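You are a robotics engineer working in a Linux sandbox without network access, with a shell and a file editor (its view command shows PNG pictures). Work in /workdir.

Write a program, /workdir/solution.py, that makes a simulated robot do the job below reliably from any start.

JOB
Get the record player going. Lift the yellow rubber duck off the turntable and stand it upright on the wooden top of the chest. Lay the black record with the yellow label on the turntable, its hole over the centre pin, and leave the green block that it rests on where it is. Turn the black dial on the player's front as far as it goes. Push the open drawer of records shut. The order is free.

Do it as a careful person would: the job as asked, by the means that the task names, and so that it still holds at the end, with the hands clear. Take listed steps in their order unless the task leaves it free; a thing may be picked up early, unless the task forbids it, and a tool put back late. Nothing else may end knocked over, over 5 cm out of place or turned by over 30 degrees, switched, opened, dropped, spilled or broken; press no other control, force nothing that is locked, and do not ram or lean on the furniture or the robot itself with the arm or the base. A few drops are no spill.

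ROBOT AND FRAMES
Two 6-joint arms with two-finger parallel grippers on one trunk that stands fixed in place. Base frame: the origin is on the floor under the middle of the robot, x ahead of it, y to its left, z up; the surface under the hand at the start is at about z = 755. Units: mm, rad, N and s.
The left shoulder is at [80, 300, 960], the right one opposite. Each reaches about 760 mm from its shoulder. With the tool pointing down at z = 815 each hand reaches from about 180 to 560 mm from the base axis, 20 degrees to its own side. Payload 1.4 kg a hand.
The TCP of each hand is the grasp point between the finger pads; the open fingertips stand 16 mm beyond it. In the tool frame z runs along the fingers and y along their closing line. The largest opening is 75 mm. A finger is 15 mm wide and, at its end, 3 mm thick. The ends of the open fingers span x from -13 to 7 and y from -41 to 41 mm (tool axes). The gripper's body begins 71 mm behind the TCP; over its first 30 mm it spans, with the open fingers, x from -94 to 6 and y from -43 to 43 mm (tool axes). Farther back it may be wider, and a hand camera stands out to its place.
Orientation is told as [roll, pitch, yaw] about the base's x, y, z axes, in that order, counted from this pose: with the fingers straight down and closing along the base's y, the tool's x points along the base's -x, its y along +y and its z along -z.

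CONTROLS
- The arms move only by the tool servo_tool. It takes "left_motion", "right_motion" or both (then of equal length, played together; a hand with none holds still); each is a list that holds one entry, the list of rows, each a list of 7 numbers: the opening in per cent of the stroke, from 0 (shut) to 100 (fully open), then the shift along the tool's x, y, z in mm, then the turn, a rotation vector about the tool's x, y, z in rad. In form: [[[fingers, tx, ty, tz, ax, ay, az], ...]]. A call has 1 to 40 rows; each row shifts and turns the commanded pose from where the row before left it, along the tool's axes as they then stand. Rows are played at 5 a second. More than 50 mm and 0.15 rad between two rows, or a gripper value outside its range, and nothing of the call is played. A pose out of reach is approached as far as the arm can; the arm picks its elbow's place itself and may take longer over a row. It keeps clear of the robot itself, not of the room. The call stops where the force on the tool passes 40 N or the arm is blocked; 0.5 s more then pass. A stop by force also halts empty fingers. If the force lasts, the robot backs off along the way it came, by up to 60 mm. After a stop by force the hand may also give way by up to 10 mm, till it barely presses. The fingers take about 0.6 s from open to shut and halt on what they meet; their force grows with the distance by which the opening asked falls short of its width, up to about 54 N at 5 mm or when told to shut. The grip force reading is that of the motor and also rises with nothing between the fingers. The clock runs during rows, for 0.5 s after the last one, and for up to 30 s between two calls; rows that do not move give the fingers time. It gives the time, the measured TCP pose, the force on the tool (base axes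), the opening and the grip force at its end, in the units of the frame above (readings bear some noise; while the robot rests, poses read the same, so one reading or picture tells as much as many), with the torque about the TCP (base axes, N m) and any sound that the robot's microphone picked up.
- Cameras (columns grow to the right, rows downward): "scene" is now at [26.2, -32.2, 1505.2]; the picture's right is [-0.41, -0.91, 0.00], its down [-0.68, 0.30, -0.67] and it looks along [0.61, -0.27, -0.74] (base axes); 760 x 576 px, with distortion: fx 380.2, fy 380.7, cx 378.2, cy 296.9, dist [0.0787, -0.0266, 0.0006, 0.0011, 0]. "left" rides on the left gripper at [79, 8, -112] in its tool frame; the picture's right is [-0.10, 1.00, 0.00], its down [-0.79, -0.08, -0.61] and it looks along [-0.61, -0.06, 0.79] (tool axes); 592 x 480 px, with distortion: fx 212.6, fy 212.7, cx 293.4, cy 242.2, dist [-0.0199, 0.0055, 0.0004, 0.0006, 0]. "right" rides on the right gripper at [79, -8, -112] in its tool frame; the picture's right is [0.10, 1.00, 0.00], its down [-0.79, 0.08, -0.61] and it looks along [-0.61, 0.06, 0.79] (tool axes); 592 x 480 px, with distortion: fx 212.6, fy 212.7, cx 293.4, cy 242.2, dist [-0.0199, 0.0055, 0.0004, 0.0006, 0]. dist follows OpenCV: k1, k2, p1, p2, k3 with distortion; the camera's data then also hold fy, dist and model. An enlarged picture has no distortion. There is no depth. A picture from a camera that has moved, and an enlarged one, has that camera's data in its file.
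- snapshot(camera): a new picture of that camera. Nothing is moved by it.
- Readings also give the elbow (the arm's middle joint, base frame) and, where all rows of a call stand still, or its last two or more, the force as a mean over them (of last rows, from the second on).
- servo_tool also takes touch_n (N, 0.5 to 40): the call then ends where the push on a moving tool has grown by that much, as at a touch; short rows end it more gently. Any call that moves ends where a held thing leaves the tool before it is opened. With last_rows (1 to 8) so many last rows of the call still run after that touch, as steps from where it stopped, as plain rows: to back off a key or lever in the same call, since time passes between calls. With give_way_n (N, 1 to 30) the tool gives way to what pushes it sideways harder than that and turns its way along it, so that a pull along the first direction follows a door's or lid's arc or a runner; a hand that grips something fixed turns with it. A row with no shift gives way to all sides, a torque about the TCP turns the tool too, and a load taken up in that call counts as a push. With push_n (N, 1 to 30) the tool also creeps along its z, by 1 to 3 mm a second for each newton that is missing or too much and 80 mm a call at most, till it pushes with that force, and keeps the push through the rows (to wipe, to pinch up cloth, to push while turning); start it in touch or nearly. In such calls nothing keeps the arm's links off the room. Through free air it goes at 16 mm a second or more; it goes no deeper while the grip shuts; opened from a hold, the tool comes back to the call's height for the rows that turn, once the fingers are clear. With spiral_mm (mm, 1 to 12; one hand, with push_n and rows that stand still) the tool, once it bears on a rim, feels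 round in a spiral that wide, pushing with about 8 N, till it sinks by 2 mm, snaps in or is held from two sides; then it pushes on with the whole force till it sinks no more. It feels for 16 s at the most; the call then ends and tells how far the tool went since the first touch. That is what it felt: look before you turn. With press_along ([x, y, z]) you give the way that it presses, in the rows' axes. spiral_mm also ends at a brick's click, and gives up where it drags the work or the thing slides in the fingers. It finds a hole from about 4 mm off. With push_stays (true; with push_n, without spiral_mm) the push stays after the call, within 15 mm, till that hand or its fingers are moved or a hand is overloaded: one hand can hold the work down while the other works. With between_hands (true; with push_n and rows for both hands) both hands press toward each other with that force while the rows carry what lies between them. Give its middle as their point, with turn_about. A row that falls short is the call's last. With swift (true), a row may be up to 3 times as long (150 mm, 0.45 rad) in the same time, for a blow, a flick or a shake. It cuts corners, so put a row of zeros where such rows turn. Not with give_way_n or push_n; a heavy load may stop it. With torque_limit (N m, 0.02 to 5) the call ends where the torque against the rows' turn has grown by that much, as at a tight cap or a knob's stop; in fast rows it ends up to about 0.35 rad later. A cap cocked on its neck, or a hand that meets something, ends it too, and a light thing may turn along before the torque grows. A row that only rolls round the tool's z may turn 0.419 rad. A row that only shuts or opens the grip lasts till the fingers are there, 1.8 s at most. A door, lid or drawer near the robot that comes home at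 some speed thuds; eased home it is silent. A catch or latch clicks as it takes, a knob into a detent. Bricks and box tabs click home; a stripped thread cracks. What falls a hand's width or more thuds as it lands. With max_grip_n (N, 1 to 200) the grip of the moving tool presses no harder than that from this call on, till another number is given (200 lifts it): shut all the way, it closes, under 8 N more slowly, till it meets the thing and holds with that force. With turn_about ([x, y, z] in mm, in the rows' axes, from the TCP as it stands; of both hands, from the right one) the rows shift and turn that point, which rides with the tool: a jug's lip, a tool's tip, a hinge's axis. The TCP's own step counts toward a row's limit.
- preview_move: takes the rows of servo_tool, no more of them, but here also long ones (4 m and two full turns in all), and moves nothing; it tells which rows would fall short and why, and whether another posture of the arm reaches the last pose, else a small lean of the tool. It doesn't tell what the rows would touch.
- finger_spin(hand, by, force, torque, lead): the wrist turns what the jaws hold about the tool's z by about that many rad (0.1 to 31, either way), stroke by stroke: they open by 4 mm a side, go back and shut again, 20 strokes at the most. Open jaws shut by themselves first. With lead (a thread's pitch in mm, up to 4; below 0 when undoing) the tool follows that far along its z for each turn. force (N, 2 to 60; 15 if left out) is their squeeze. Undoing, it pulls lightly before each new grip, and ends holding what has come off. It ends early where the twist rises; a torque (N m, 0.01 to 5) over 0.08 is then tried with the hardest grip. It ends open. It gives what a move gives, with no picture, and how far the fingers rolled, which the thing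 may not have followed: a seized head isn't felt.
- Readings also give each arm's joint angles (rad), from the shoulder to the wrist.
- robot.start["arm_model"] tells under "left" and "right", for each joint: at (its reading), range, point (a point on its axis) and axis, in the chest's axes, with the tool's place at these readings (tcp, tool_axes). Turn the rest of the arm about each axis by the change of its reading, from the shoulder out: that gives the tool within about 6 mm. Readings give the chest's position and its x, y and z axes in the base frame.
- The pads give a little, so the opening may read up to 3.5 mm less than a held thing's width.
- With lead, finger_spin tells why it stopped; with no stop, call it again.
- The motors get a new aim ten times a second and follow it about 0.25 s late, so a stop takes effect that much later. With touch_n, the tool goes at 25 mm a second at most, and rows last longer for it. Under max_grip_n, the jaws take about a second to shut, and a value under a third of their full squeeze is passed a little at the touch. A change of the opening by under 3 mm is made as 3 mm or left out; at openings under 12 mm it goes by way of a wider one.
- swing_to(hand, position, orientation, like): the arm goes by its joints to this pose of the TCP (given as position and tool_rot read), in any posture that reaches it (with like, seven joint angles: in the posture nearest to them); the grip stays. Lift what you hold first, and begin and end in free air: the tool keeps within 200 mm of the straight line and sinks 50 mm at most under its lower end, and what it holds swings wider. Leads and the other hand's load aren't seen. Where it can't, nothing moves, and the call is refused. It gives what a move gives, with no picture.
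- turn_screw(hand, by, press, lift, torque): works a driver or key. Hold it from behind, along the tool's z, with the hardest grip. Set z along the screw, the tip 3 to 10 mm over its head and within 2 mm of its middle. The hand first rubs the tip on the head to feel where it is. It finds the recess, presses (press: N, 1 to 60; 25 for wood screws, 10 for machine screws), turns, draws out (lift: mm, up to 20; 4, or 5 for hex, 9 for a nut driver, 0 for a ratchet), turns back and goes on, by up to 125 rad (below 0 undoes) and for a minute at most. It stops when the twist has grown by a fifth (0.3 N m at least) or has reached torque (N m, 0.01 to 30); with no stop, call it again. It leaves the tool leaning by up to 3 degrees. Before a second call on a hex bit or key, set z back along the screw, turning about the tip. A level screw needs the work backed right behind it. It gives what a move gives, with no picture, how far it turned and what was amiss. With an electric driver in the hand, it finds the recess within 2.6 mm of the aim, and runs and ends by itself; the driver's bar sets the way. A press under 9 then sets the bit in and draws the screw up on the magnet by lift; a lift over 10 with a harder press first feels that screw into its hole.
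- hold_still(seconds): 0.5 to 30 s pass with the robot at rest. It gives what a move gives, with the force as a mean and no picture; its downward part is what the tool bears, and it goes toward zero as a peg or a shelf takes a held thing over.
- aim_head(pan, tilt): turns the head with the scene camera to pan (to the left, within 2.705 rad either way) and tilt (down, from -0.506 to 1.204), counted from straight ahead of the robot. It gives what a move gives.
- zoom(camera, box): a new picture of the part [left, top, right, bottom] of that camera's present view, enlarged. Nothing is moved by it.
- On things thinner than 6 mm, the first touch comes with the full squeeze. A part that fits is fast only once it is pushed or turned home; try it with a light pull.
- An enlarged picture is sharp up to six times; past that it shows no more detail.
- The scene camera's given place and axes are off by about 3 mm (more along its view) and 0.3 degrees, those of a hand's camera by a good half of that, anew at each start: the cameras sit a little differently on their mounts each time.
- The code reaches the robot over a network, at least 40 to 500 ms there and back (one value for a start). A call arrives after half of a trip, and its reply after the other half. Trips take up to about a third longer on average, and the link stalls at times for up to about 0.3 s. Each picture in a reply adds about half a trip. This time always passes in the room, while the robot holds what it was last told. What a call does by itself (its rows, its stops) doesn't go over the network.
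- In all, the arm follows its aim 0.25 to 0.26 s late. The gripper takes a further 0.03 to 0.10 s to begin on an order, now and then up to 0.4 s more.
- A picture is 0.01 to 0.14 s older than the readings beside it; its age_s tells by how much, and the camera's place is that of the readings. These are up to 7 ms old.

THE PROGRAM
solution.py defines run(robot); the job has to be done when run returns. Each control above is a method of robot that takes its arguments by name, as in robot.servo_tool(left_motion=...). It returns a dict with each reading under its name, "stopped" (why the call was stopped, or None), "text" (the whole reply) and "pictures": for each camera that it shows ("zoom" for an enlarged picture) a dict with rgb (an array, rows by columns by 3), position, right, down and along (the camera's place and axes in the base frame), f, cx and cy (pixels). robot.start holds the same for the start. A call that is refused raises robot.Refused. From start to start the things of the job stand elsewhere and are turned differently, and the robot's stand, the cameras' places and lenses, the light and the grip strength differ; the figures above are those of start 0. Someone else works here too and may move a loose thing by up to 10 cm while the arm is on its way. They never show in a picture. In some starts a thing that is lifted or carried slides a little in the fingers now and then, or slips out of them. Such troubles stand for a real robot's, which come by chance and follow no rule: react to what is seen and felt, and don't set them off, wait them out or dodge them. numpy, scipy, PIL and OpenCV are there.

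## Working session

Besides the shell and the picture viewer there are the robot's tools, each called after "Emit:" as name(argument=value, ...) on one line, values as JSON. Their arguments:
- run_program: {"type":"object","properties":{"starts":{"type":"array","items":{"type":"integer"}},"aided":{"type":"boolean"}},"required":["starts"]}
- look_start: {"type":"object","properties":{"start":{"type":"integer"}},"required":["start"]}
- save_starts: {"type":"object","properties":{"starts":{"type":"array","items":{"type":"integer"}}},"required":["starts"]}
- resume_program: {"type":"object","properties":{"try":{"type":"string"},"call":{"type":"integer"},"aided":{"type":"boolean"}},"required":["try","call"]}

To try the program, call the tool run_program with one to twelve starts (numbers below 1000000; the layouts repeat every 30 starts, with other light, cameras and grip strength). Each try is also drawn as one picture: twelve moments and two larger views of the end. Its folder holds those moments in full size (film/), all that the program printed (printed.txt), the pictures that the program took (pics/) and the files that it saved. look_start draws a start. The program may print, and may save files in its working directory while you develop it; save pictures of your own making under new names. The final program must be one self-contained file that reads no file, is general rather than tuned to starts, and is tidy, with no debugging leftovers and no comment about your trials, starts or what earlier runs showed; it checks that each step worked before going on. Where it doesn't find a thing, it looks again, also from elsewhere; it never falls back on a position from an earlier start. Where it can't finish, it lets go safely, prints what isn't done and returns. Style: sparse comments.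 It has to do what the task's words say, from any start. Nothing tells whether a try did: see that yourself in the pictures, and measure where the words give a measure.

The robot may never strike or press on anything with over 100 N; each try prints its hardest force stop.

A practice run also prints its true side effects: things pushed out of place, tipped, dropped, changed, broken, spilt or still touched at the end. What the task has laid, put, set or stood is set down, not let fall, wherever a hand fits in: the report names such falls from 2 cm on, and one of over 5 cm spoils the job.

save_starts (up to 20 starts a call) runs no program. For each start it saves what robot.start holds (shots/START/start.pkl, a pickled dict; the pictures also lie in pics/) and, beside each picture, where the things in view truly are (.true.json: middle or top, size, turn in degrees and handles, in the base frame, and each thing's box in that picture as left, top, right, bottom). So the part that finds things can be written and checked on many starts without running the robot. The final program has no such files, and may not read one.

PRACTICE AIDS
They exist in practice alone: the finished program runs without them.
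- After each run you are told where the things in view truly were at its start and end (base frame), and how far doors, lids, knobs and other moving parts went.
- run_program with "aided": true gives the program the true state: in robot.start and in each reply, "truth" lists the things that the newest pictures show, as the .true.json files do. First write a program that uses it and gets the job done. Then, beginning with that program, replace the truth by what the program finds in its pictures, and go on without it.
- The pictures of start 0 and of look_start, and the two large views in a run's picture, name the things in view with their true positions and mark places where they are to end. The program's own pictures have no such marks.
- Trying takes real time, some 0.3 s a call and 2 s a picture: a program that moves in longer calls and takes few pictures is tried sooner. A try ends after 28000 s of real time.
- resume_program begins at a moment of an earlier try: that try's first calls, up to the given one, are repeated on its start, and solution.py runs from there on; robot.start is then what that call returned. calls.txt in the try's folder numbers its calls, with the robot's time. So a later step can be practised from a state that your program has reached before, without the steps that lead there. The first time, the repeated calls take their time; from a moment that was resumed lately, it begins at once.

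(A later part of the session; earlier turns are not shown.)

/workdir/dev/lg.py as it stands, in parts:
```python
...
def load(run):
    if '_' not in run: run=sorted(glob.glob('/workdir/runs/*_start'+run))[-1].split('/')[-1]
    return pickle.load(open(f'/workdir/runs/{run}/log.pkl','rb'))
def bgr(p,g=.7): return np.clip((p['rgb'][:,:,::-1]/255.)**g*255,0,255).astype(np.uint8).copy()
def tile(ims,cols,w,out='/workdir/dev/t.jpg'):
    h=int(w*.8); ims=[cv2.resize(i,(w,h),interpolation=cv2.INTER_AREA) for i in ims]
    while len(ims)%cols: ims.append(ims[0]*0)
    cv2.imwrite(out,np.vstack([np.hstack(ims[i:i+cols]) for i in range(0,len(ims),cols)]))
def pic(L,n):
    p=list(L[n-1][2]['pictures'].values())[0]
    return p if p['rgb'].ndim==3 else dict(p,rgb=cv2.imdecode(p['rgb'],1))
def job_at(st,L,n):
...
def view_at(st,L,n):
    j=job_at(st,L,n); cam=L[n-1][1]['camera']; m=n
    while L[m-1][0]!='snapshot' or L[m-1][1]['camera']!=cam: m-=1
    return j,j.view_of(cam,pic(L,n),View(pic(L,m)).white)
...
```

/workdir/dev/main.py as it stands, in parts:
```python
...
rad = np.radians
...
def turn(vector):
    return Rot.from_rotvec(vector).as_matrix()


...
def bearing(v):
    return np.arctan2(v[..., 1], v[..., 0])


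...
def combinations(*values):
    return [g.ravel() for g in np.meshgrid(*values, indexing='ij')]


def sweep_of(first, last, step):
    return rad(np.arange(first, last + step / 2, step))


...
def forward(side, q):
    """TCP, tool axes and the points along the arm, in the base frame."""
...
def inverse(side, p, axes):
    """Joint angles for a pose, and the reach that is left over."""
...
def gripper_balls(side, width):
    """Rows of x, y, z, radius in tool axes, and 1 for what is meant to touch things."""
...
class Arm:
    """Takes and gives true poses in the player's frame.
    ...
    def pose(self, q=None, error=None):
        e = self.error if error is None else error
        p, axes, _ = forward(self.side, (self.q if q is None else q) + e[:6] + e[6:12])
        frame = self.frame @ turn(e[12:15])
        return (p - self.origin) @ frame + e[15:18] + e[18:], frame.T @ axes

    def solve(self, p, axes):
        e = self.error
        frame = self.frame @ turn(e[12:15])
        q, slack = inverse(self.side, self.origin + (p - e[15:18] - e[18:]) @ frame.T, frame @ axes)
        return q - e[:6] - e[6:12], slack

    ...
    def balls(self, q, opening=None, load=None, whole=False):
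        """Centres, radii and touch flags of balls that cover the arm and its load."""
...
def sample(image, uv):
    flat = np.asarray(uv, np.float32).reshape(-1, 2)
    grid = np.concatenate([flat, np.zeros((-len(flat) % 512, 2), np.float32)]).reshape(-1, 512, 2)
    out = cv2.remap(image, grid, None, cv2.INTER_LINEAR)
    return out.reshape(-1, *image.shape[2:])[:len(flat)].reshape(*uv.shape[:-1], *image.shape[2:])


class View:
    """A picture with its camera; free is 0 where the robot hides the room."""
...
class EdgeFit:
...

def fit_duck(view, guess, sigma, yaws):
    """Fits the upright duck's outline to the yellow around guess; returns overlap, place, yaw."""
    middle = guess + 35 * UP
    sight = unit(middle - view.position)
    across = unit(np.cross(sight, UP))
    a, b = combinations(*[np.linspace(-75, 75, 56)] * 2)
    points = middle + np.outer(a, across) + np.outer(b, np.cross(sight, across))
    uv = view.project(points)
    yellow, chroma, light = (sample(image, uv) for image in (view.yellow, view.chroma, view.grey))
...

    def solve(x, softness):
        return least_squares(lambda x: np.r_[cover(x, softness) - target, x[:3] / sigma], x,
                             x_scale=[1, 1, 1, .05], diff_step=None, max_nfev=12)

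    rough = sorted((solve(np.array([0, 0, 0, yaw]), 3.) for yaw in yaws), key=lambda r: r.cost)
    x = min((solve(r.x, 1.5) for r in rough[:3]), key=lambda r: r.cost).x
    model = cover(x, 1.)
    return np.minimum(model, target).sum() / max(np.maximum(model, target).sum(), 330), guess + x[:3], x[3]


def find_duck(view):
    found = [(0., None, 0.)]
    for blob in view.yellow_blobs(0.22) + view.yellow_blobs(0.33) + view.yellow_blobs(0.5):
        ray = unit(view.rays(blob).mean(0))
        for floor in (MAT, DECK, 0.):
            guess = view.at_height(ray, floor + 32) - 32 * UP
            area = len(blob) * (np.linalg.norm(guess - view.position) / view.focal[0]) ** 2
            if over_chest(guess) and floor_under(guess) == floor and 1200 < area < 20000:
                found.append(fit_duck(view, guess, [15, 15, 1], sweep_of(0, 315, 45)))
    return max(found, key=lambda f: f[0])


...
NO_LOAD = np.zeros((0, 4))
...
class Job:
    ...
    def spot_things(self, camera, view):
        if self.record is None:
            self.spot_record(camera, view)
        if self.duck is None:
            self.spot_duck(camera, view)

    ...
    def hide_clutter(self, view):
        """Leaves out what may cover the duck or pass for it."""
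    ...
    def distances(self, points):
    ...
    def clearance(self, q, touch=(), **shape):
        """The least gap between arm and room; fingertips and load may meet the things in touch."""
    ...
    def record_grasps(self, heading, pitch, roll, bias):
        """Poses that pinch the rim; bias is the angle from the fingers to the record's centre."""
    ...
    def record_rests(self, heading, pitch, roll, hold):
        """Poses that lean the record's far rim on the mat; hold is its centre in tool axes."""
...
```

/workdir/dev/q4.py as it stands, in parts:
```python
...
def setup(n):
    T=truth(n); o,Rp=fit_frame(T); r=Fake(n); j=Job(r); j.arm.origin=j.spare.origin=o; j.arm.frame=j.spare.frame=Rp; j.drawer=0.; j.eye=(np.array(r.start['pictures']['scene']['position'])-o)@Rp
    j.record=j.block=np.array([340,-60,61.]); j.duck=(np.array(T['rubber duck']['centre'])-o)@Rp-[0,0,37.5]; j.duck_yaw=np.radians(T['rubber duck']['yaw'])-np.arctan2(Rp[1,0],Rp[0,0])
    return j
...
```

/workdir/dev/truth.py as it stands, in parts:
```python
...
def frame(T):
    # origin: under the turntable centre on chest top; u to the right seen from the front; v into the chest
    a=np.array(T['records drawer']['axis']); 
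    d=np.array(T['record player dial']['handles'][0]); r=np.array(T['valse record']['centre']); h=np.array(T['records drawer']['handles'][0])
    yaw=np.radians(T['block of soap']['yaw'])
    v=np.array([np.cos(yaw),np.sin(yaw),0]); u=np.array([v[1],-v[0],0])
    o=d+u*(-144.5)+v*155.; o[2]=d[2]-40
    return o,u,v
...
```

```bash
cd /workdir/dev; grep -nE "find_label|Hitch|^survey|TRUE record|anchor" /workdir/runs/027_start122/dev.txt | cut -c1-150 | sed -n 12,60p; grep -E "TRUE duck" /workdir/runs/027_start124/dev.txt | cut -c1-140; grep -n -B6 -A2 "Hitch" /workdir/runs/027_start1048/dev.txt | cut -c1-150
```

```text
182:find_label 0.98 [339.9 -59.6  61.5] n [0.  0.1] 
186:survey duck [329.5 161.8   0.5] -28 record [339.9 -59.6  61.5] n [0.  0.1] drawer 0.0 [2.3s]
219:anchor [0. 0. 0. 0. 0. 0.] 
220:Hitch: the right arm was short of its pose.
227:  #82 snapshot right sight_player<sight_hold<place_  TRUE record [ 63 -55 231] y-167 t170
239:  #87 snapshot right sight_player<sight_hold<place_  TRUE record [  2   3 121] y-166 t170
242:  #88 snapshot scene sight_hold<place_record<lay_re  TRUE record [  2   2 121] y-166 t170
253:  #97 snapshot scene scan<survey<attempt  TRUE record [ 0  0 85] y-170 t180
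264:find_label 0.44 [322.9 192.    1. ] n [ 0.  -0.2] 
276:find_label 0.26 [339.5 131.3  62.5] n [ 0.  -0.2] 
284:find_label 0.19 [304.6 276.1 -77.4] n [ 0.  -0.4] 
300:find_label 0.41 [322.7 191.5   1.9] n [ 0.  -0.2] 
309:find_label 0.19 [339.4 129.6  62.9] n [ 0.1 -0.1] 
316:find_label 0.13 [304.2 284.2 -93.5] n [ 0.2 -0.1] 
321:find_label 0.00 None n [0. 0.] 
323:find_label 0.00 None n [0. 0.] 
332:find_label 0.26 [322.3 -53.1   3.5] n [0. 0.] 
342:find_label 0.23 [322.5 -53.1   3.9] n [-0.  -0.1] 
355:find_label 0.30 [323.2 197.5   2.6] n [ 0.  -0.2] 
371:find_label 0.25 [347.1  92.9  86.3] n [0.  0.1] 
372:survey duck [329.4 161.7   0.5] -28 record None n [-0.4  0.2] drawer 0.0 [6.3s]
373:Hitch: the record is not in sight.
386:find_label 0.47 [323.1 192.2   1.3] n [ 0.  -0.2] 
398:find_label 0.26 [339.5 131.3  62.6] n [-0.  -0.1] 
406:find_label 0.19 [304.1 278.3 -79.7] n [ 0.2 -0.5] 
422:find_label 0.45 [322.7 192.2   1.3] n [ 0.  -0.2] 
434:find_label 0.24 [339.5 130.6  62.9] n [-0.  -0.3] 
442:find_label 0.21 [306.1 269.4 -70.7] n [-0.1 -0.2] 
447:find_label 0.00 None n [0. 0.] 
449:find_label 0.00 None n [0. 0.] 
466:find_label 0.46 [331.6 183.1   2. ] n [ 0.2 -0. ] 
480:find_label 0.40 [331.5 183.6   2.7] n [0.3 0.1] 
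488:find_label 0.19 [331.  170.7  23.5] n [0.8 0.7] 
505:find_label 0.29 [338.5 253.1   1.1] n [ 0.4 -0.2] 
518:find_label 0.20 [336.7 245.4   2.7] n [ 0.5 -0. ] 
519:survey duck [329.4 161.8   0.5] -28 record None n [-0.4  0.2] drawer 0.0 [7.3s]
520:Hitch: the record is not in sight.
533:find_label 0.45 [322.7 192.1   1.3] n [ 0.  -0.2] 
545:find_label 0.25 [339.5 131.3  62.5] n [ 0.1 -0.1] 
553:find_label 0.19 [304.  278.6 -80. ] n [ 0.2 -0.5] 
569:find_label 0.45 [322.5 192.1   1.5] n [ 0.1 -0.2] 
578:find_label 0.18 [329.7 125.8  60.2] n [-0.   0.4] 
585:find_label 0.18 [303.5 280.5 -82.3] n [ 0.3 -0.4] 
590:find_label 0.00 None n [0. 0.] 
592:find_label 0.00 None n [0. 0.] 
597:find_label 0.00 None n [0. 0.] 
599:find_label 0.00 None n [0. 0.] 
611:find_label 0.29 [370.9 -86.   85. ] n [ 0.1 -0. ] 
628:find_label 0.21 [304.7 202.2   3.2] n [-0.2 -0.2] 
  #4 snapshot scene scan<survey<attempt  TRUE duck [ 20 -46 122] y-1 t0 TRUE record [340 -60  61] y90 t0 TRUE dial 0 TRUE drawer 70 TRUE soa
  #34 snapshot right sight_player<rub<wheel<pick_du  TRUE duck [ 16 -47 122] y-4 t0
  #40 snapshot scene scan<survey<pick_duck<move_duc  TRUE duck [ -1 -50 122] y-23 t0
  #46 snapshot right sight_player<rub<wheel<pick_du  TRUE duck [ -6 -49 122] y-31 t0
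  #54 snapshot scene scan<survey<pick_duck<move_duc  TRUE duck [ 30 -33 122] y29 t0
  #60 snapshot right sight_player<rub<wheel<pick_du  TRUE duck [ 24 -36 122] y26 t0
  #66 snapshot scene scan<survey<pick_duck<move_duc  TRUE duck [ -3 -42 122] y-11 t0
  #78 snapshot scene scan<survey<pick_duck<move_duc  TRUE duck [-15 -40 122] y-29 t0
  #93 snapshot scene scan<survey<pick_duck<move_duc  TRUE duck [ 15 -40 122] y12 t0
  #115 snapshot scene scan<survey<attempt  TRUE duck [342 133  38] y35 t0
105-  #32 snapshot right sight_player<sight_duck<reach_ 
106-fit_player 57/102 [-0. -0.  0.] [ 0.5 -0.2  1.4] strain 0 
107-fit_player 59/102 [-0.1 -0.2  0. ] [ 0.7 -1.2  1.9] strain 0 
108-learn [-12   1   3   5 -42  -4   0   1   1   0   0  -1  -5  -1   3] [ 8.2 -1.4  2.4 -0.1  0.3 -1. ] 
109-fit_duck 0.74 [21.4 24.9 86.9] 138 
110-find_duck 0.60 [20.8 23.9 84.6] 296 
111:Hitch: the duck is not where it was.
112-  #33 t86 back_off<recover<attempt 6 p [ 46.8 -24.  189. ] F [-4  2  0] T [ 3 10  5] w 74.9 0 q [ 45  93 111 -12 209  48]  
113-  #34 t91 park<survey<attempt 16 p [275.4  83.  312.8] F [-5  4  2] T [-6 -6  2] w 74.9 0 q [  0  29 161   0 158   0]  
```

```bash
cd /workdir/dev; sed -n 187,252p /workdir/runs/027_start122/dev.txt | grep -v fit_label | cut -c1-210; python - <<'EOF'
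from lg import *
st,L=load('027_start122')
for n in range(74,82):
    l=L[n-1]; print(n,l[0],l[3],[x for x in l[2]['text'].split('\n') if not x.startswith(('left','right','chest','head','time'))])
EOF
```

```text
best the record 3
plan_record side -90 bias -30 az 167 pitch 11 yz -79.0 [5.7s]
  #63 t203 grip<pick_record<lay_record<at 1 p [ 168.4 -344.5  701.3] F [0 1 1] T [ 6 -5  1] w 74.9 0 q [ 26 -61 161  -1 158   0]  
  #64 t212 go<pick_record<lay_record<atte 40 p [306.5  56.5 215.9] F [-2 -1  1] T [ 8 -7  1] w 74.9 0 q [-161   34  189   95   58  157]  
  #65 t215 go<pick_record<lay_record<atte 16 p [452.1 -24.5 123.1] F [0 1 0] T [ 14 -13   2] w 74.9 0 q [-222   73  209  153   52  185]  
go [452.5 -24.2 126.5] az 167 pitch 11 yz -79.0 
  #66 snapshot right sight_player<sight_record<pick 
fit_player 110/185 [ 0.1  0.1 -0.4] [2.6 3.4 1.4] strain 1 
fit_player 113/185 [-0.2  0.1 -0.4] [3.8 4.6 1.6] strain 0 
learn [  3  -2   4 -23  18  51   1   0   0  -1   2   0   2  -3  -1] [-1.6  4.4 -0.1 -0.3 -0.9 -0.5] 
  #67 zoom right sight_record<pick_record<lay_r 
best the record -1
  #68 t217 grip<pick_record<lay_record<at 1 p [449.4 -28.7 121.7] F [-1  1  1] T [ 2 -3  6] w 74.9 0 q [-222   73  209  153   52  185]  
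  #69 t218 line<pick_record<lay_record<at 2 p [452.6 -23.2  95.4] F [ 0 -2  3] T [-3  2  2] w 74.9 0 q [-222   83  205  147   51  185]  
  #70 snapshot right sight_player<sight_record<pick 
fit_player 140/208 [-0.2 -0.   0.1] [ 0.2  1.1 -0. ] strain 0 
fit_player 142/208 [-0.3 -0.1  0.2] [1.8 2.6 0.6] strain 0 
learn [  2  -2   4 -23  18  49   1   0   0  -1   2  -1   2  -4  -1] [-2.2  3.9  0.3 -0.3 -0.9 -0.5] 
  #71 zoom right sight_record<pick_record<lay_r 
  #72 t220 line<pick_record<lay_record<at 2 p [448.8 -26.   82.9] F [ 1 -1  2] T [-6  8  6] w 74.9 0 q [-221   88  205  144   51  185]  
  #73 t222 line<pick_record<lay_record<at 6 p [405.  -40.   84.2] F [ 3  0 -1] T [-4  1  9] w 74.9 0 q [-210   78  225  124   42  196]  
  #74 t222 settle<line<pick_record<lay_re 1 p [406.7 -39.4  82.9] F [-3  0  3] T [-3  2 -6] w 74.9 0 q [-211   78  225  122   42  195]  
  #75 t225 grip<pick_record<lay_record<at 6 p [406.9 -38.6  82.3] F [-1  0  1] T [-4  0  1] w 1.0 59 q [-211   79  224  122   42  195]  
  #76 t226 line<pick_record<lay_record<at 4 p [406.  -39.5 111.8] F [ 2  1 -3] T [ 3 -7  1] w 1.0 59 q [-211   67  226  132   42  194]  
  #77 t227 line<pick_record<lay_record<at 3 p [407.6 -37.3 152.6] F [ 1  0 -4] T [ 7 -3 -9] w 1.0 59 q [-211   52  226  147   42  195]  
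best the turntable 12
best the turntable 15
route  [8.8s]
  #78 t246 go<show_record<place_record<la 40 p [402.3 -96.  232.7] F [ 0 -1 -1] T [-6 -6  5] w 1.0 59 q [-227   -3  244  119   30   18]  
  #79 t248 go<show_record<place_record<la 40 p [ 403.1 -104.4  227.5] F [1 1 0] T [-6  1  0] w 1.0 59 q [-230  -13  247  115   29  -12]  ["right hand out of reach, approached as far as the arm can: row 8 (row 8
anchor [0. 0. 0. 0. 0. 0.] 
Hitch: the right arm was short of its pose.
best the turntable 12
best the turntable 19
route  [3.4s]
  #80 t261 go<show_record<place_record<la 40 p [393.9 -11.5 121.6] F [ 3 -2  0] T [4 3 9] w 1.0 59 q [-128  -41  300  -31  198  184]  
  #81 t268 go<show_record<place_record<la 30 p [  56.  -131.6  240.9] F [ 2  2 -2] T [-6  5  6] w 1.0 58 q [ -7  -5 261 -67 250 175]  
go [  55.8 -133.6  241.5] az 116 pitch 10 yz 80.0 [3.4s]
  #82 snapshot right sight_player<sight_hold<place_  TRUE record [ 63 -55 231] y-167 t170
fit_player 198/238 [-0.1  0.3  0.2] [-0.3 -2.9 -0.1] strain 1 
learn [  1  -1   5 -23  18  47  -1   0   0   1   1  -2   3  -4   0] [-2.3  4.1  0.6  0.2  1.4  0.6] 
  #83 snapshot scene sight_hold<place_record<lay_re 
  #84 zoom scene sight_hold<place_record<lay_re 
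sight_hold [-36.1   0.   65.3] 
best the turntable 12
route  [1.6s]
  #85 t274 go<place_record<lay_record<att 12 p [ -3.9 -69.6 163.5] F [ 1 -2  3] T [-10  -7  -7] w 1.0 59 q [ -22   49  240 -105  235  169]  
go [ -4.2 -73.6 161.5] az 116 pitch 10 yz 80.0 [1.6s]
  #86 t275 line<place_record<lay_record<a 3 p [ -3.8 -73.3 133. ] F [1 0 4] T [ -5 -13   8] w 1.0 59 q [ -22   61  241 -118  235  169]  
  #87 snapshot right sight_player<sight_hold<place_  TRUE record [  2   3 121] y-166 t170
fit_player 157/201 [0.1 0.1 0. ] [-0.2 -1.   0.6] strain 0 
learn [  1  -1   4 -21  18  47  -1   1   1   2   0   0   4  -4   0] [-2.4  4.1  0.4  0.1  1.2  0.4] 
  #88 snapshot scene sight_hold<place_record<lay_re  TRUE record [  2   2 121] y-166 t170
  #89 zoom scene sight_hold<place_record<lay_re 
sight_hold [-36.1   0.   65.3] 
  #90 t277 line<place_record<lay_record<a 3 p [ -4.  -70.1 124.7] F [ 2 -1  4] T [-13 -11   5] w 1.0 59 q [ -22   66  240 -122  236  169]  
  #91 t278 settle<line<place_record<lay_r 1 p [ -5.1 -73.  121.4] F [-1  1  1] T [-2 -8 -1] w 1.0 59 q [ -22   67  240 -122  235  170]  
  #92 t279 line<place_record<lay_record<a 3 p [ -3.7 -72.7 112.9] F [1 0 2] T [-4 -9 -2] w 1.0 59 q [ -22   70  240 -125  235  170]  
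  #93 t281 grip<place_record<lay_record<a 6 p [ -4.1 -72.3 115.5] F [ 1 -2  5] T [ -4 -14  -1] w 42.2 0 q [ -22   70  240 -127  235  170]  
  #94 t283 line<place_record<lay_record<a 8 p [  -6.8 -114.3  119.3] F [0 2 0] T [ 4 -4  8] w 42.2 0 q [  -9   66  242 -122  249  175]  
  #95 t285 line<place_record<lay_record<a 3 p [  -5.6 -123.8  157.9] F [-2  2 -5] T [ 4  1 -1] w 42.2 0 q [  -6   48  244 -104  252  177]  
  #96 t291 park<survey<attempt 26 p [ 167.4 -343.8  705.6] F [ 0  0 -3] T [-7 11 -6] w 42.2 0 q [ 27 -60 158   1 158  -2]  
74 servo_tool settle<line<pick_record<lay_record<attempt []
75 servo_tool grip<pick_record<lay_record<attempt []
76 servo_tool line<pick_record<lay_record<attempt []
77 servo_tool line<pick_record<lay_record<attempt []
78 servo_tool go<show_record<place_record<lay_record []
79 servo_tool go<show_record<place_record<lay_record []
80 servo_tool go<show_record<place_record<lay_record []
81 servo_tool go<show_record<place_record<lay_record []
```

```bash
cd /workdir/dev; for r in $(ls -d /workdir/runs/*_start{2,32,62,92,15,45,105,18,48,108,21,111,27,57,29,59} 2>/dev/null); do [ -f $r/dev.txt ] && echo $(basename $r) $(grep -h "^plan_record" $r/dev.txt | head -1) $(grep "go<show_record" $r/dev.txt | awk '{print $4}'); done; python - <<'EOF'
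from lg import *
st,L=load('027_start122')
print([x for x in L[78][2]['text'].split('\n') if 'reach' in x])
j=job_at(st,L,78)
for n in (78,79):
    j=job_at(st,L,n-1); p,A,_=forward(-1,j.arm.q)
    for k,r in enumerate(L[n-1][1]['right_motion'][0]):
        r=np.array(r); p=p+A@r[1:4]; A=A@turn(r[4:]); q=inverse(-1,p,A)[0]
        if k%5==0:
            C,R,T=j.arm.balls(q); D={a:(b-R).min() for a,b in j.distances(C).items()}; m=min(D,key=D.get)
            print(n,k,(q*100).round().astype(int),j.arm.pose(q)[0],'%.0f'%j.clearance(q),m,'%.0f'%D[m])
EOF
```

```text
010_start21 plan_record side 90 bias 30 az 161 pitch 8 yz 82.0 [3.4s]
011_start18
011_start21 plan_record side 90 bias -15 az 62 pitch 6 yz 83.5 [3.1s] 40 27 2 1
012_start32 plan_record side -90 bias -30 az 167 pitch 11 yz -79.0 [3.6s] 40 27
012_start45 plan_record side -90 bias -30 az 161 pitch 10 yz -79.7 [3.5s] 40 26 2
012_start48 plan_record side -90 bias -30 az 167 pitch 11 yz -79.0 [3.0s] 40 25
014_start57 plan_record side 90 bias 0 az 53 pitch 6 yz 82.4 [5.8s] 40 23 2
014_start59 plan_record side 90 bias 15 az 158 pitch 11 yz 79.0 [5.5s] 31
015_start2 plan_record side -90 bias -30 az 167 pitch 11 yz -79.0 [5.7s] 40 26
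016_start15
016_start18
016_start2
016_start21
017_start18 plan_record side -90 bias -30 az 167 pitch 11 yz -79.0 [5.8s]
018_start18 plan_record side -90 bias -30 az 164 pitch 12 yz -77.5 [5.6s] 20 3 1
018_start21 plan_record side 90 bias -15 az 62 pitch 6 yz 83.5 [7.1s] 40 40 33 1
020_start105 plan_record side 90 bias 45 az 158 pitch 11 yz 79.0 [6.8s] 40 14 1 1
020_start108 plan_record side -90 bias -30 az 167 pitch 11 yz -79.0 [6.1s] 40 40 40 12
020_start111 plan_record side 90 bias -15 az 65 pitch 5 yz 85.0 [7.5s] 40 40 40 3
021_start15
021_start21
022_start15
022_start2
["right hand out of reach, approached as far as the arm can: row 8 (row 8: the arm would meet the robot's body; short by 1.0 mm and 0.052 rad)"]
78 0 [-212   51  227  145   41  191] [409.4 -37.1 154.9] 30 robot 30
78 5 [-214   44  230  141   39  169] [412.  -37.9 174.1] 30 robot 30
78 10 [-216   37  232  138   38  147] [413.2 -42.  191.9] 36 block 36
78 15 [-218   30  234  134   36  125] [412.9 -49.  207.3] 26 block 26
78 20 [-220   23  236  131   35  103] [411.4 -58.1 219.5] 23 block 23
78 25 [-222   16  239  127   33   81] [408.9 -68.4 228.1] 26 block 26
78 30 [-224    9  241  124   32   59] [406.2 -79.  232.8] 40 block 40
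78 35 [-226    2  243  120   30   37] [403.9 -88.9 233.9] 64 block 64
79 0 [-227   -4  244  119   30   14] [402.1 -97.5 232.1] 83 robot 83
79 5 [-229  -11  246  116   29   -9] [ 402.5 -103.8  227.7] 94 robot 94
79 10 [-231  -18  249  112   27  -31] [ 404.9 -107.7  222. ] 90 robot 90
79 15 [-233  -25  251  109   26  -53] [ 409.4 -108.9  216. ] 86 robot 86
79 20 [-235  -32  253  106   24  -76] [ 416.1 -107.8  210.9] 64 robot 64
79 25 [-237  -39  255  103   23  -98] [ 424.6 -104.6  207.8] 44 robot 44
79 30 [-239  -46  257  100   21 -121] [434.6 -99.9 207.5] 32 robot 32
79 35 [-241  -52  259   97   20 -143] [445.2 -94.5 210.5] 30 robot 30
```

View /workdir/runs/027_start122/film.png

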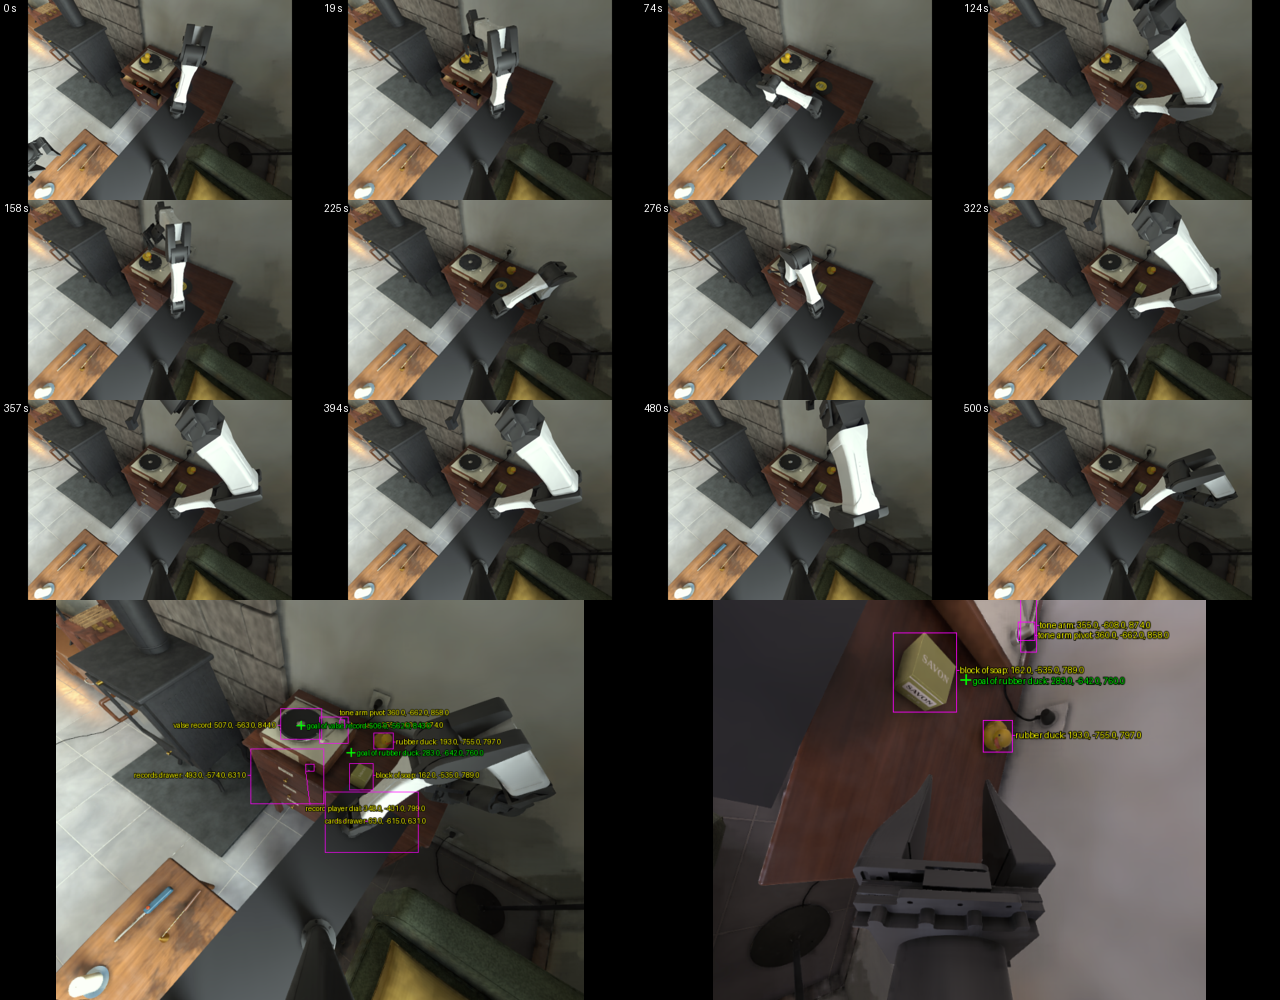

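```bash
cd /workdir/dev; cat q4.py | head -20; cat > q21.py <<'EOF'
from q4 import *
for n in map(int,sys.argv[1:]):
    j=setup(n); j.drawer=0.; j.duck=np.array([330,150,0.]); j.platter_bare=True; O=[]
    sides, biases = combinations([-np.pi / 2, np.pi / 2], sweep_of(-45, 60, 15))
    for side,bias in zip(sides,biases):
        heading, pitch, lean = combinations(sweep_of(20, 239, 3), sweep_of(2, 12.5, 1.5), rad([-4, 0, 4]))
        p, outside, axes, merit = j.record_grasps(heading, pitch, side + lean, bias + 0 * lean)
        P,A,rests = j.record_rests(heading, pitch, side + lean, 74 * np.array([np.sin(bias), 0, np.cos(bias)]))
        q=j.arm.solve(p,axes)[0]; k=rests.argmax(); Q=j.arm.solve(P[k],A[k])[0]
        flip=np.abs(q[:,5]-Q[5])>1.8
        for f in (0,1):
            m=np.where(flip==f,merit,-np.inf); i=m.argmax()
            O.append((m[i]+rests[k],f,'side %.0f bias %.0f az %.0f pit %.0f m %.0f+%.0f q %s Q %s'%(d(side),d(bias),d(heading[i]),d(pitch[i]),m[i],rests[k],(q[i]*100).astype(int),(Q*100).astype(int))))
    O.sort(reverse=True)
    for f in (0,1):
        for o in [o for o in O if o[1]==f][:2-f]: print(n,'flip',f,'%.0f'%o[0],o[2])
EOF
(python q21.py 2 5 15 18 > /tmp/a.txt 2>&1 &  python q21.py 21 27 29 10 > /tmp/b.txt 2>&1; wait); cat /tmp/a.txt /tmp/b.txt
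```

```text
from fake import *
def setup(n):
    T=truth(n); o,Rp=fit_frame(T); r=Fake(n); j=Job(r); j.arm.origin=j.spare.origin=o; j.arm.frame=j.spare.frame=Rp; j.drawer=0.; j.eye=(np.array(r.start['pictures']['scene']['position'])-o)@Rp
    j.record=j.block=np.array([340,-60,61.]); j.duck=(np.array(T['rubber duck']['centre'])-o)@Rp-[0,0,37.5]; j.duck_yaw=np.radians(T['rubber duck']['yaw'])-np.arctan2(Rp[1,0],Rp[0,0])
    return j
def beside(j,q,targets):
    centres, radii, _ = j.arm.balls(q, whole=True,opening=2,load=np.zeros((0,4)))
    ahead = centres - j.eye; u=unit(targets-j.eye)
    along=ahead@u
    return (np.sqrt(np.maximum((ahead**2).sum(-1)-along**2,0))-radii).min(-1)
if __name__=='__main__':
  for n in ss:
    j=setup(n); print(n,'sh',j.arm.shoulder.round(),'eye',j.eye.round(),end=' '); j.duck=np.array([330,140,0.])
    heading, pitch, lean = combinations(rad(np.arange(20, 240, 3)), rad(np.arange(2, 14, 1.5)), rad([-4, 0, 4]))
    for side in (-np.pi/2,np.pi/2):
        best=[]
        for bias in rad(np.arange(-30,61,15)):
            g=j.record_grasps(heading,pitch,side+lean,bias+0*lean)[3]
            p,ax,m=j.record_rests(heading,pitch,side+lean,74*np.array([np.sin(bias),0,np.cos(bias)])); i=m.argmax()
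            best.append((g.max()+m.max(),g.max(),m.max(),d(bias),d(heading[g.argmax()]),d(heading[i]),d(pitch[i]),beside(j,j.arm.solve(p[i]+20*UP,ax[i])[0],120*UP)))
2 flip 0 -65 side -90 bias 0 az 68 pit 12 m -78+13 q [-10  63 241  79 285  64] Q [  -5   82  195  -74  276 -113]
2 flip 0 -76 side -90 bias 15 az 71 pit 12 m -89+13 q [-10  60 242  64 288  48] Q [  -9   74  224 -115  243 -130]
2 flip 1 4 side -90 bias -30 az 167 pit 11 m -8+12 q [-211   81  221  123   45  197] Q [ -15   70  227 -107  251 -129]
5 flip 0 23 side -90 bias 0 az 74 pit 11 m 9+13 q [ -6  79 205  89 290  62] Q [  -6  112  132  -40  276 -112]
5 flip 0 20 side -90 bias 15 az 77 pit 10 m 6+13 q [ -6  80 206  74 295  47] Q [  -9   97  170  -85  244 -129]
5 flip 1 28 side 90 bias 0 az 74 pit 4 m 17+11 q [   0  101  223  118  292 -184] Q [-16  86 195 -94 257 176]
15 flip 0 -34 side 90 bias 60 az 146 pit 10 m -6+-29 q [-203   63  237   -5   16   11] Q [ -26   76  237 -124  278  180]
15 flip 0 -79 side -90 bias 30 az 68 pit 8 m -93+13 q [-21  74 230  52 298  37] Q [ -11   78  215 -112  240 -131]
15 flip 1 8 side -90 bias -15 az 167 pit 11 m -5+13 q [-214   83  219  125   48  194] Q [ -12   79  211  -98  264 -125]
18 flip 0 -109 side -90 bias 15 az 62 pit 12 m -122+13 q [-18  69 237  80 284  67] Q [  -3   78  210  -90  272 -111]
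18 flip 0 -126 side -90 bias 30 az 65 pit 12 m -139+13 q [-20  65 240  59 288  46] Q [  -6   75  231 -123  244 -130]
18 flip 1 -4 side -90 bias -30 az 164 pit 11 m -16+12 q [-225   88  214  129   54  189] Q [  -9   71  221  -83  275 -107]
21 flip 0 4 side 90 bias 45 az 152 pit 11 m 1+3 q [-190   59  236   -2   19   21] Q [ -23   72  223 -102  274  183]
21 flip 0 -6 side -90 bias 15 az 71 pit 11 m -20+13 q [-18  59 236  37 294  12] Q [  -8   95  158  -50  276 -105]
21 flip 1 18 side 90 bias -15 az 59 pit 6 m 6+12 q [ -16   86  225  118  285 -189] Q [ -25   72  227 -120  235  173]
27 flip 0 12 side 90 bias 30 az 152 pit 11 m 2+9 q [-192   62  231   15   19    5] Q [ -26   75  227 -117  259  173]
27 flip 0 9 side 90 bias 45 az 155 pit 11 m 2+7 q [-187   68  218   21   19    5] Q [ -26   75  222 -107  270  180]
27 flip 1 21 side 90 bias 15 az 161 pit 11 m 8+13 q [-191   78  200   93   23  -59] Q [ -25   71  225 -110  255  175]
29 flip 0 7 side 90 bias 45 az 149 pit 11 m 2+6 q [-207   72  218   20   19    3] Q [ -40   76  233 -123  265  176]
29 flip 0 4 side 90 bias 30 az 146 pit 11 m -6+10 q [-212   66  230   14   19    2] Q [ -38   72  234 -115  261  179]
29 flip 1 17 side 90 bias 30 az 155 pit 11 m 7+10 q [-208   83  195   84   21  -50] Q [ -38   72  234 -115  261  179]
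10 flip 0 37 side 90 bias 30 az 131 pit 2 m 23+13 q [ -35  116  173 -124   39  148] Q [ 76  89 183 -95 223 163]
10 flip 0 36 side 90 bias 0 az 131 pit 4 m 22+14 q [ -34  106  195 -129   41  142] Q [ 83  94 174 -90 230 172]
10 flip 1 -4 side 90 bias -15 az 155 pit 11 m -17+13 q [-33 120 101  93  19  -8] Q [ 86  98 166 -84 233 173]
```

```bash
cd /workdir/dev; cat > q22.py <<'EOF'
from lg import *
import os
def selfgap(a,q,w):
    C,R,T=a.balls(q,opening=w,load=NO_LOAD); n=len(gripper_balls(-1,w)); C=a.origin+C[:n]@a.frame.T; R=R[:n]
    s,e,h,k,wr,_=forward(-1,q)[2]
    def seg(A,B):
        t=np.clip((C-A)@(B-A)/((B-A)@(B-A)),0,1); D=np.linalg.norm(C-A-np.outer(t,B-A),axis=1)-R; return D.min(),D.argmin()
    return seg(s,e),seg(np.array([60,-300,870.]),np.array([60,-300,960.])),seg(h,k)
O=[]
for r in sorted(glob.glob('/workdir/runs/01[2-9]_*')+glob.glob('/workdir/runs/02*_*')):
    if not os.path.exists(r+'/log.pkl'): continue
    try: st,L=load(r.split('/')[-1])
    except Exception as e: continue
    class Rb: start=st
    a=Arm(Rb,'right'); prev=st
    for n,l in enumerate(L):
        if l[0]=='servo_tool' and 'right_motion' in l[1]:
            a.reply=l[2]
            if 'out of reach' in l[2]['text']:
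                print(r[-13:],n+1,(a.q*100).astype(int),[(round(x),i) for x,i in selfgap(a,a.q,a.width)],[x[55:150] for x in l[2]['text'].split('\n') if 'reach' in x])
            else:
                a.reply=prev; p,A,_=forward(-1,a.q)
                for k,row in enumerate(l[1]['right_motion'][0]):
                    row=np.array(row); p=p+A@row[1:4]; A=A@turn(row[4:]); q=inverse(-1,p,A)[0]
                    if k%2==0 and np.sin(q[4])<.6: O.append(np.r_[q*100,[x for x,i in selfgap(a,q,row[0]*.75)]])
        if 'right_width' in l[2]: prev=l[2]
O=np.array(O); np.save('/tmp/O.npy',O)
for c in (6,7,8): print(O[np.argsort(O[:,c])[:4]].round())
EOF
python q22.py
```

```text
s/012_start40 40 [110 116 191 -66 238 -86] [(291, np.int64(3)), (326, np.int64(5)), (44, np.int64(3))] ["an: row 5 (row 5: the arm would meet the robot's body; short by 9.0 mm and 0.017 rad)"]
s/016_start10 16 [104 109 209 -44 229 -62] [(286, np.int64(5)), (265, np.int64(5)), (44, np.int64(3))] ["an: row 32 (row 32: the arm would meet the robot's body; short by 9.0 mm and 0.035 rad)"]
s/016_start10 18 [104 104 212 -41 229 -62] [(278, np.int64(5)), (257, np.int64(5)), (44, np.int64(3))] ["an: row 3 (row 3: the arm would meet the robot's body; short by 3.0 mm and 0.0 rad)"]
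s/016_start10 27 [104 111 207 -42 230 -63] [(287, np.int64(5)), (267, np.int64(5)), (44, np.int64(3))] ["an: row 36 (row 36: the arm would meet the robot's body; short by 8.0 mm and 0.017 rad)"]
s/016_start10 37 [104 109 210 -41 230 -62] [(282, np.int64(5)), (260, np.int64(5)), (44, np.int64(3))] ["an: row 28 (row 28: the arm would meet the robot's body; short by 14.0 mm and 0.035 rad)"]
s/016_start10 47 [104 110 208 -42 230 -63] [(284, np.int64(5)), (264, np.int64(5)), (44, np.int64(3))] ["an: row 28 (row 28: the arm would meet the robot's body; short by 11.0 mm and 0.017 rad)"]
s/016_start10 57 [103 110 209 -42 230 -63] [(284, np.int64(5)), (263, np.int64(5)), (44, np.int64(3))] ["an: row 33 (row 33: the arm would meet the robot's body; short by 13.0 mm and 0.035 rad)"]
/020_start108 116 [  25   85  268  -78  281 -143] [(140, np.int64(5)), (165, np.int64(5)), (44, np.int64(3))] ["an: row 1 (row 1: the arm can't take that pose from this posture; short by 0.0 mm and 0.07 rad)"]
/027_start122 79 [-229  -13  247  114   28  -11] [(39, np.int64(5)), (81, np.int64(5)), (44, np.int64(3))] ["an: row 8 (row 8: the arm would meet the robot's body; short by 1.0 mm and 0.052 rad)"]
/027_start122 203 [  16   88  256  -95  277 -156] [(165, np.int64(5)), (200, np.int64(5)), (44, np.int64(3))] ["an: row 1 (row 1: the arm can't take that pose from this posture; short by 0.0 mm and 0.07 rad)"]
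[[-227.  -16.  249.  110.   32.   -4.   40.   80.   44.]
 [-223.  -18.  252.  100.   38.   10.   45.   82.   44.]
 [-219.  -21.  255.   91.   44.   24.   52.   85.   44.]
 [-110.    0.  221.  142.   60.  -22.   53.  123.   44.]]
[[-24.  -2. 252.  68. 298.  25.  59.  76.  44.]
 [-23.   1. 252.  71. 298.  18.  58.  77.  44.]
 [-25.  -4. 253.  66. 299.  32.  61.  78.  44.]
 [-22.   4. 251.  73. 298.  10.  59.  80.  44.]]
[[  -4.   63.  237.  129.  296. -146.  131.  142.   41.]
 [  -5.   61.  238.  126.  296. -139.  133.  142.   41.]
 [  -6.   58.  239.  123.  296. -133.  137.  143.   41.]
 [  62.   60.  188.  -79.  295. -145.  214.  324.   41.]]
```

```bash
cd /workdir/dev; cat > q23.py <<'EOF'
from lg import *
import inspect,re
src=open('main.py').read(); f=src[src.index('def fit_duck'):src.index('def find_duck')]
f=f.replace("    return np.minimum(model","    DBG[:]=[uv,free,target,model]\n    return np.minimum(model"); DBG=[]; exec(f)
ims=[]
for s in sys.argv[1:]:
    r,n=s.split(':'); n=int(n); st,L=load(r); j,v=view_at(st,L,n); j.hide_clutter(v)
    g=j.duck if j.duck is not None else job_at(st,L,n+1).duck
    o=fit_duck(v,g,[1,1,1] if L[n-1][1]['camera']=='right' else [10,10,1],sweep_of(0,315,45)); print(s,o[0],o[1],d(o[2]))
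    uv,free,t,m=DBG; big=cv2.resize(uv.reshape(56,56,2).astype(np.float32),(280,280))
    ims.append(sample(bgr(pic(L,n)),big).transpose(1,0,2).copy())
    im=np.full((56*56,3),(120,0,0),np.uint8); im[free]=np.c_[0*t,t*255,m*255]; ims.append(cv2.resize(im.reshape(56,56,3).transpose(1,0,2),(280,280),interpolation=0))
    ims.append(cv2.applyColorMap(np.clip(sample(v.yellow,big).T*300,0,255).astype(np.uint8),cv2.COLORMAP_TURBO))
    ims.append(cv2.applyColorMap(np.clip(sample(v.chroma,big).T*2,0,255).astype(np.uint8),cv2.COLORMAP_TURBO))
tile(ims,4,280)
EOF
python q23.py 129:70 1048:32 124:42 124:80
```

```text
129:70 0.6756497767525244 [42.5 36.6 85.3] -33.442360632602394
1048:32 0.7694704331135003 [22.  26.8 86.6] 113.26198402185307Traceback (most recent call last):
  File "/workdir/dev/q23.py", line 9, in <module>
    o=fit_duck(v,g,[1,1,1] if L[n-1][1]['camera']=='right' else [10,10,1],sweep_of(0,315,45)); print(s,o[0],o[1],d(o[2]))
  File "<string>", line 3, in fit_duck
TypeError: unsupported operand type(s) for +: 'NoneType' and 'float'
```

View /workdir/dev/t.jpg

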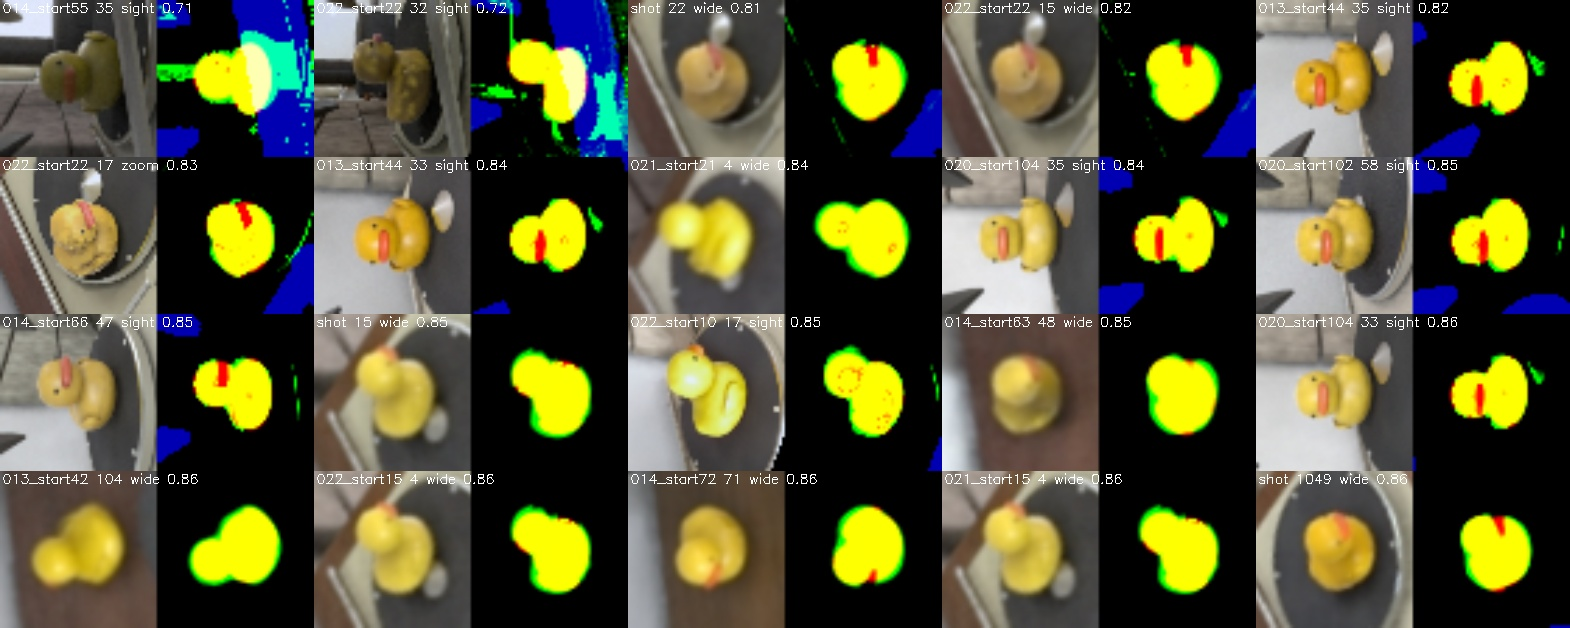

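```bash
cd /workdir/dev; ls -t *.py | head -12; grep -l "sight" q1[0-9].py; cat q18.py q19.py 2>/dev/null | head -70
```

```text
q23.py
q22.py
q21.py
main.py
q17.py
e1.py
q20.py
truth.py
q19.py
q18.py
hook_grip.py
q16.py
from lg import *
st,L=load(sys.argv[1]); ims=[]
ns=[int(a) for a in sys.argv[2:]]
for n in ns:
    j,v=view_at(st,L,n); j.hide_clutter(v); print(n,v.white)
    im=bgr(pic(L,n),1); ims.append(im)
    y=cv2.applyColorMap(np.clip(v.yellow*300,0,255).astype(np.uint8),cv2.COLORMAP_JET); y[v.free<.5]//=2; ims.append(y)
tile(ims[::2]+ims[1::2],len(ns),520)
from lg import *
import os
ims=[]
for r in sorted(glob.glob('/workdir/runs/02*_*'))+sorted(glob.glob('/workdir/runs/0[01]*_start22'))+sorted(glob.glob('/workdir/runs/0[01]*_start52')):
    if not os.path.exists(r+'/log.pkl'): continue
    st,L=load(r.split('/')[-1])
    n=[n for n,l in enumerate(L,1) if l[0]=='zoom'][0]
    im=bgr(pic(L,n),1); cv2.putText(im,r.split('/')[-1],(10,60),0,2,(255,255,255),4); ims.append(im)
im=cv2.imread('/workdir/shots/22/pics/000_scene.png'); ims.append(im[120:360,200:500])
ims.append(bgr(load('022_start22')[0]['pictures']['scene'],1)[120:360,200:500])
tile(ims,7,225)
```

```bash
cd /workdir/dev; cat > ds.py <<'EOF'
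from lg import *
import os
D=[]
for r in sorted(glob.glob('/workdir/runs/01[2-9]_*')+glob.glob('/workdir/runs/0[2-9]*_*')):
    if not os.path.exists(r+'/log.pkl'): continue
    name=r.split('/')[-1]
    try: st,L=load(name)
    except Exception: continue
    seen=[]; T=None
    for n,l in enumerate(L,1):
        for t in l[2].get('truth',[]):
            if t['name']=='rubber duck': T=t
        hand=l[0]=='snapshot' and 'sight_duck' in l[3]; zoom=l[0]=='zoom' and 'spot_duck' in l[3]
        if not (hand or zoom) or n>=len(L): continue
        S=l[4] if hand else L[n][4]
        if S['duck'] is None: continue
        if zoom and any(np.linalg.norm(S['duck']-s)<4 for s in seen): continue
        if T and T['tilt']>8: continue
        if zoom: seen.append(S['duck'])
        try: j,v=view_at(st,L,n)
        except Exception as e: print(name,e); break
        j.hide_clutter(v)
        if T and np.linalg.norm(((T['centre']-S['origin'])@S['frame']-S['duck'])[:2])>22: continue
        yaw=None if not T else rad(T['yaw'])-bearing(S['frame'][:,0])
        p=dict(list(l[2]['pictures'].values())[0])
        if p['rgb'].ndim==3: p['rgb']=cv2.imencode('.png',p['rgb'])[1]
        D.append(dict(name='%s:%d'%(name.replace('start',''),n),hand=hand,pic=p,white=v.white,pos=v.position,axes=v.axes,free=cv2.imencode('.png',v.free.astype(np.uint8))[1],guess=S['duck'],gyaw=S['duck_yaw'],yaw=yaw))
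pickle.dump(D,open('/tmp/ducks.pkl','wb')); print(len(D),sum(x['hand'] for x in D))
EOF
python ds.py; cat > q23.py <<'EOF'
from lg import *
from multiprocessing import Pool
src=open('main.py').read(); f=src[src.index('def fit_duck'):src.index('def find_duck')]
f=f.replace("    return np.minimum(model","    DBG[:]=[uv,free,target,model]\n    return np.minimum(model"); DBG=[]; exec(f)
D=pickle.load(open('/tmp/ducks.pkl','rb')); cv2.setNumThreads(1)
def view(x):
    v=View(dict(x['pic'],rgb=cv2.imdecode(x['pic']['rgb'],1)),x['white']); v.position,v.axes=x['pos'],x['axes']; v.free=cv2.imdecode(x['free'],0).astype(np.float32); return v
def one(i):
    x=D[i]; v=view(x); DBG[:]=[]
    o=fit_duck(v,x['guess'],[1,1,1],x['gyaw']+rad([0,-40,40,-80,80])) if x['hand'] else fit_duck(v,x['guess'],[10,10,1],sweep_of(0,315,45))
    e=0 if x['yaw'] is None else (d(o[2]-x['yaw'])+180)%360-180
    if not DBG: return o[0],e,np.zeros((156,312,3),np.uint8)
    uv,free,t,m=DBG; big=cv2.resize(uv.reshape(56,56,2).astype(np.float32),(156,156))
    a=np.clip((sample(v.rgb,big).transpose(1,0,2)[...,::-1]/255)**.7*255,0,255).astype(np.uint8)
    im=np.full((56*56,3),(120,0,0),np.uint8); im[free]=np.c_[0*t,t*255,m*255]
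    im=np.hstack([a,cv2.resize(im.reshape(56,56,3).transpose(1,0,2),(156,156),interpolation=0)]).copy()
    cv2.putText(im,'%s %.2f e%.0f'%(x['name'],o[0],e),(2,12),0,.45,(255,255,255),1)
    return o[0],e,im
if __name__=='__main__':
    R=Pool(2).map(one,range(len(D))); ov=np.array([r[0] for r in R]); e=np.abs([r[1] for r in R]); H=np.array([x['hand'] for x in D]); K=np.array([x['yaw'] is not None for x in D])
    for h in (0,1): print('hand',h,'overlap',100*np.percentile(ov[H==h],[0,1,3,10,50]),'yaw',np.percentile(e[(H==h)&K],[50,90,97,99,100]))
    def pick(order,k):
        out=[];names=[]
        for i in order:
            nm=D[i]['name'].split(':')[0].split('_')[1],D[i]['hand']
            if nm not in names: names.append(nm); out.append(R[i][2])
        return out[:k]
    ims=pick(np.argsort(ov),10)+pick(np.argsort(-e),10)
    cv2.imwrite('t.jpg',np.vstack([np.hstack(ims[i:i+5]) for i in range(0,20,5)]))
EOF
export OMP_NUM_THREADS=1; time python q23.py
```

```text
406 257
hand 0 overlap [83.5 86.2 88.4 89.6 91.4] yaw [ 5.3  8.8 52.3 58.  63.2]
hand 1 overlap [64.1 66.8 79.7 86.3 91.5] yaw [ 2.4  7.9 14.9 16.  34.1]
real	0m37.705s
user	1m11.346s
sys	0m0.448s
```

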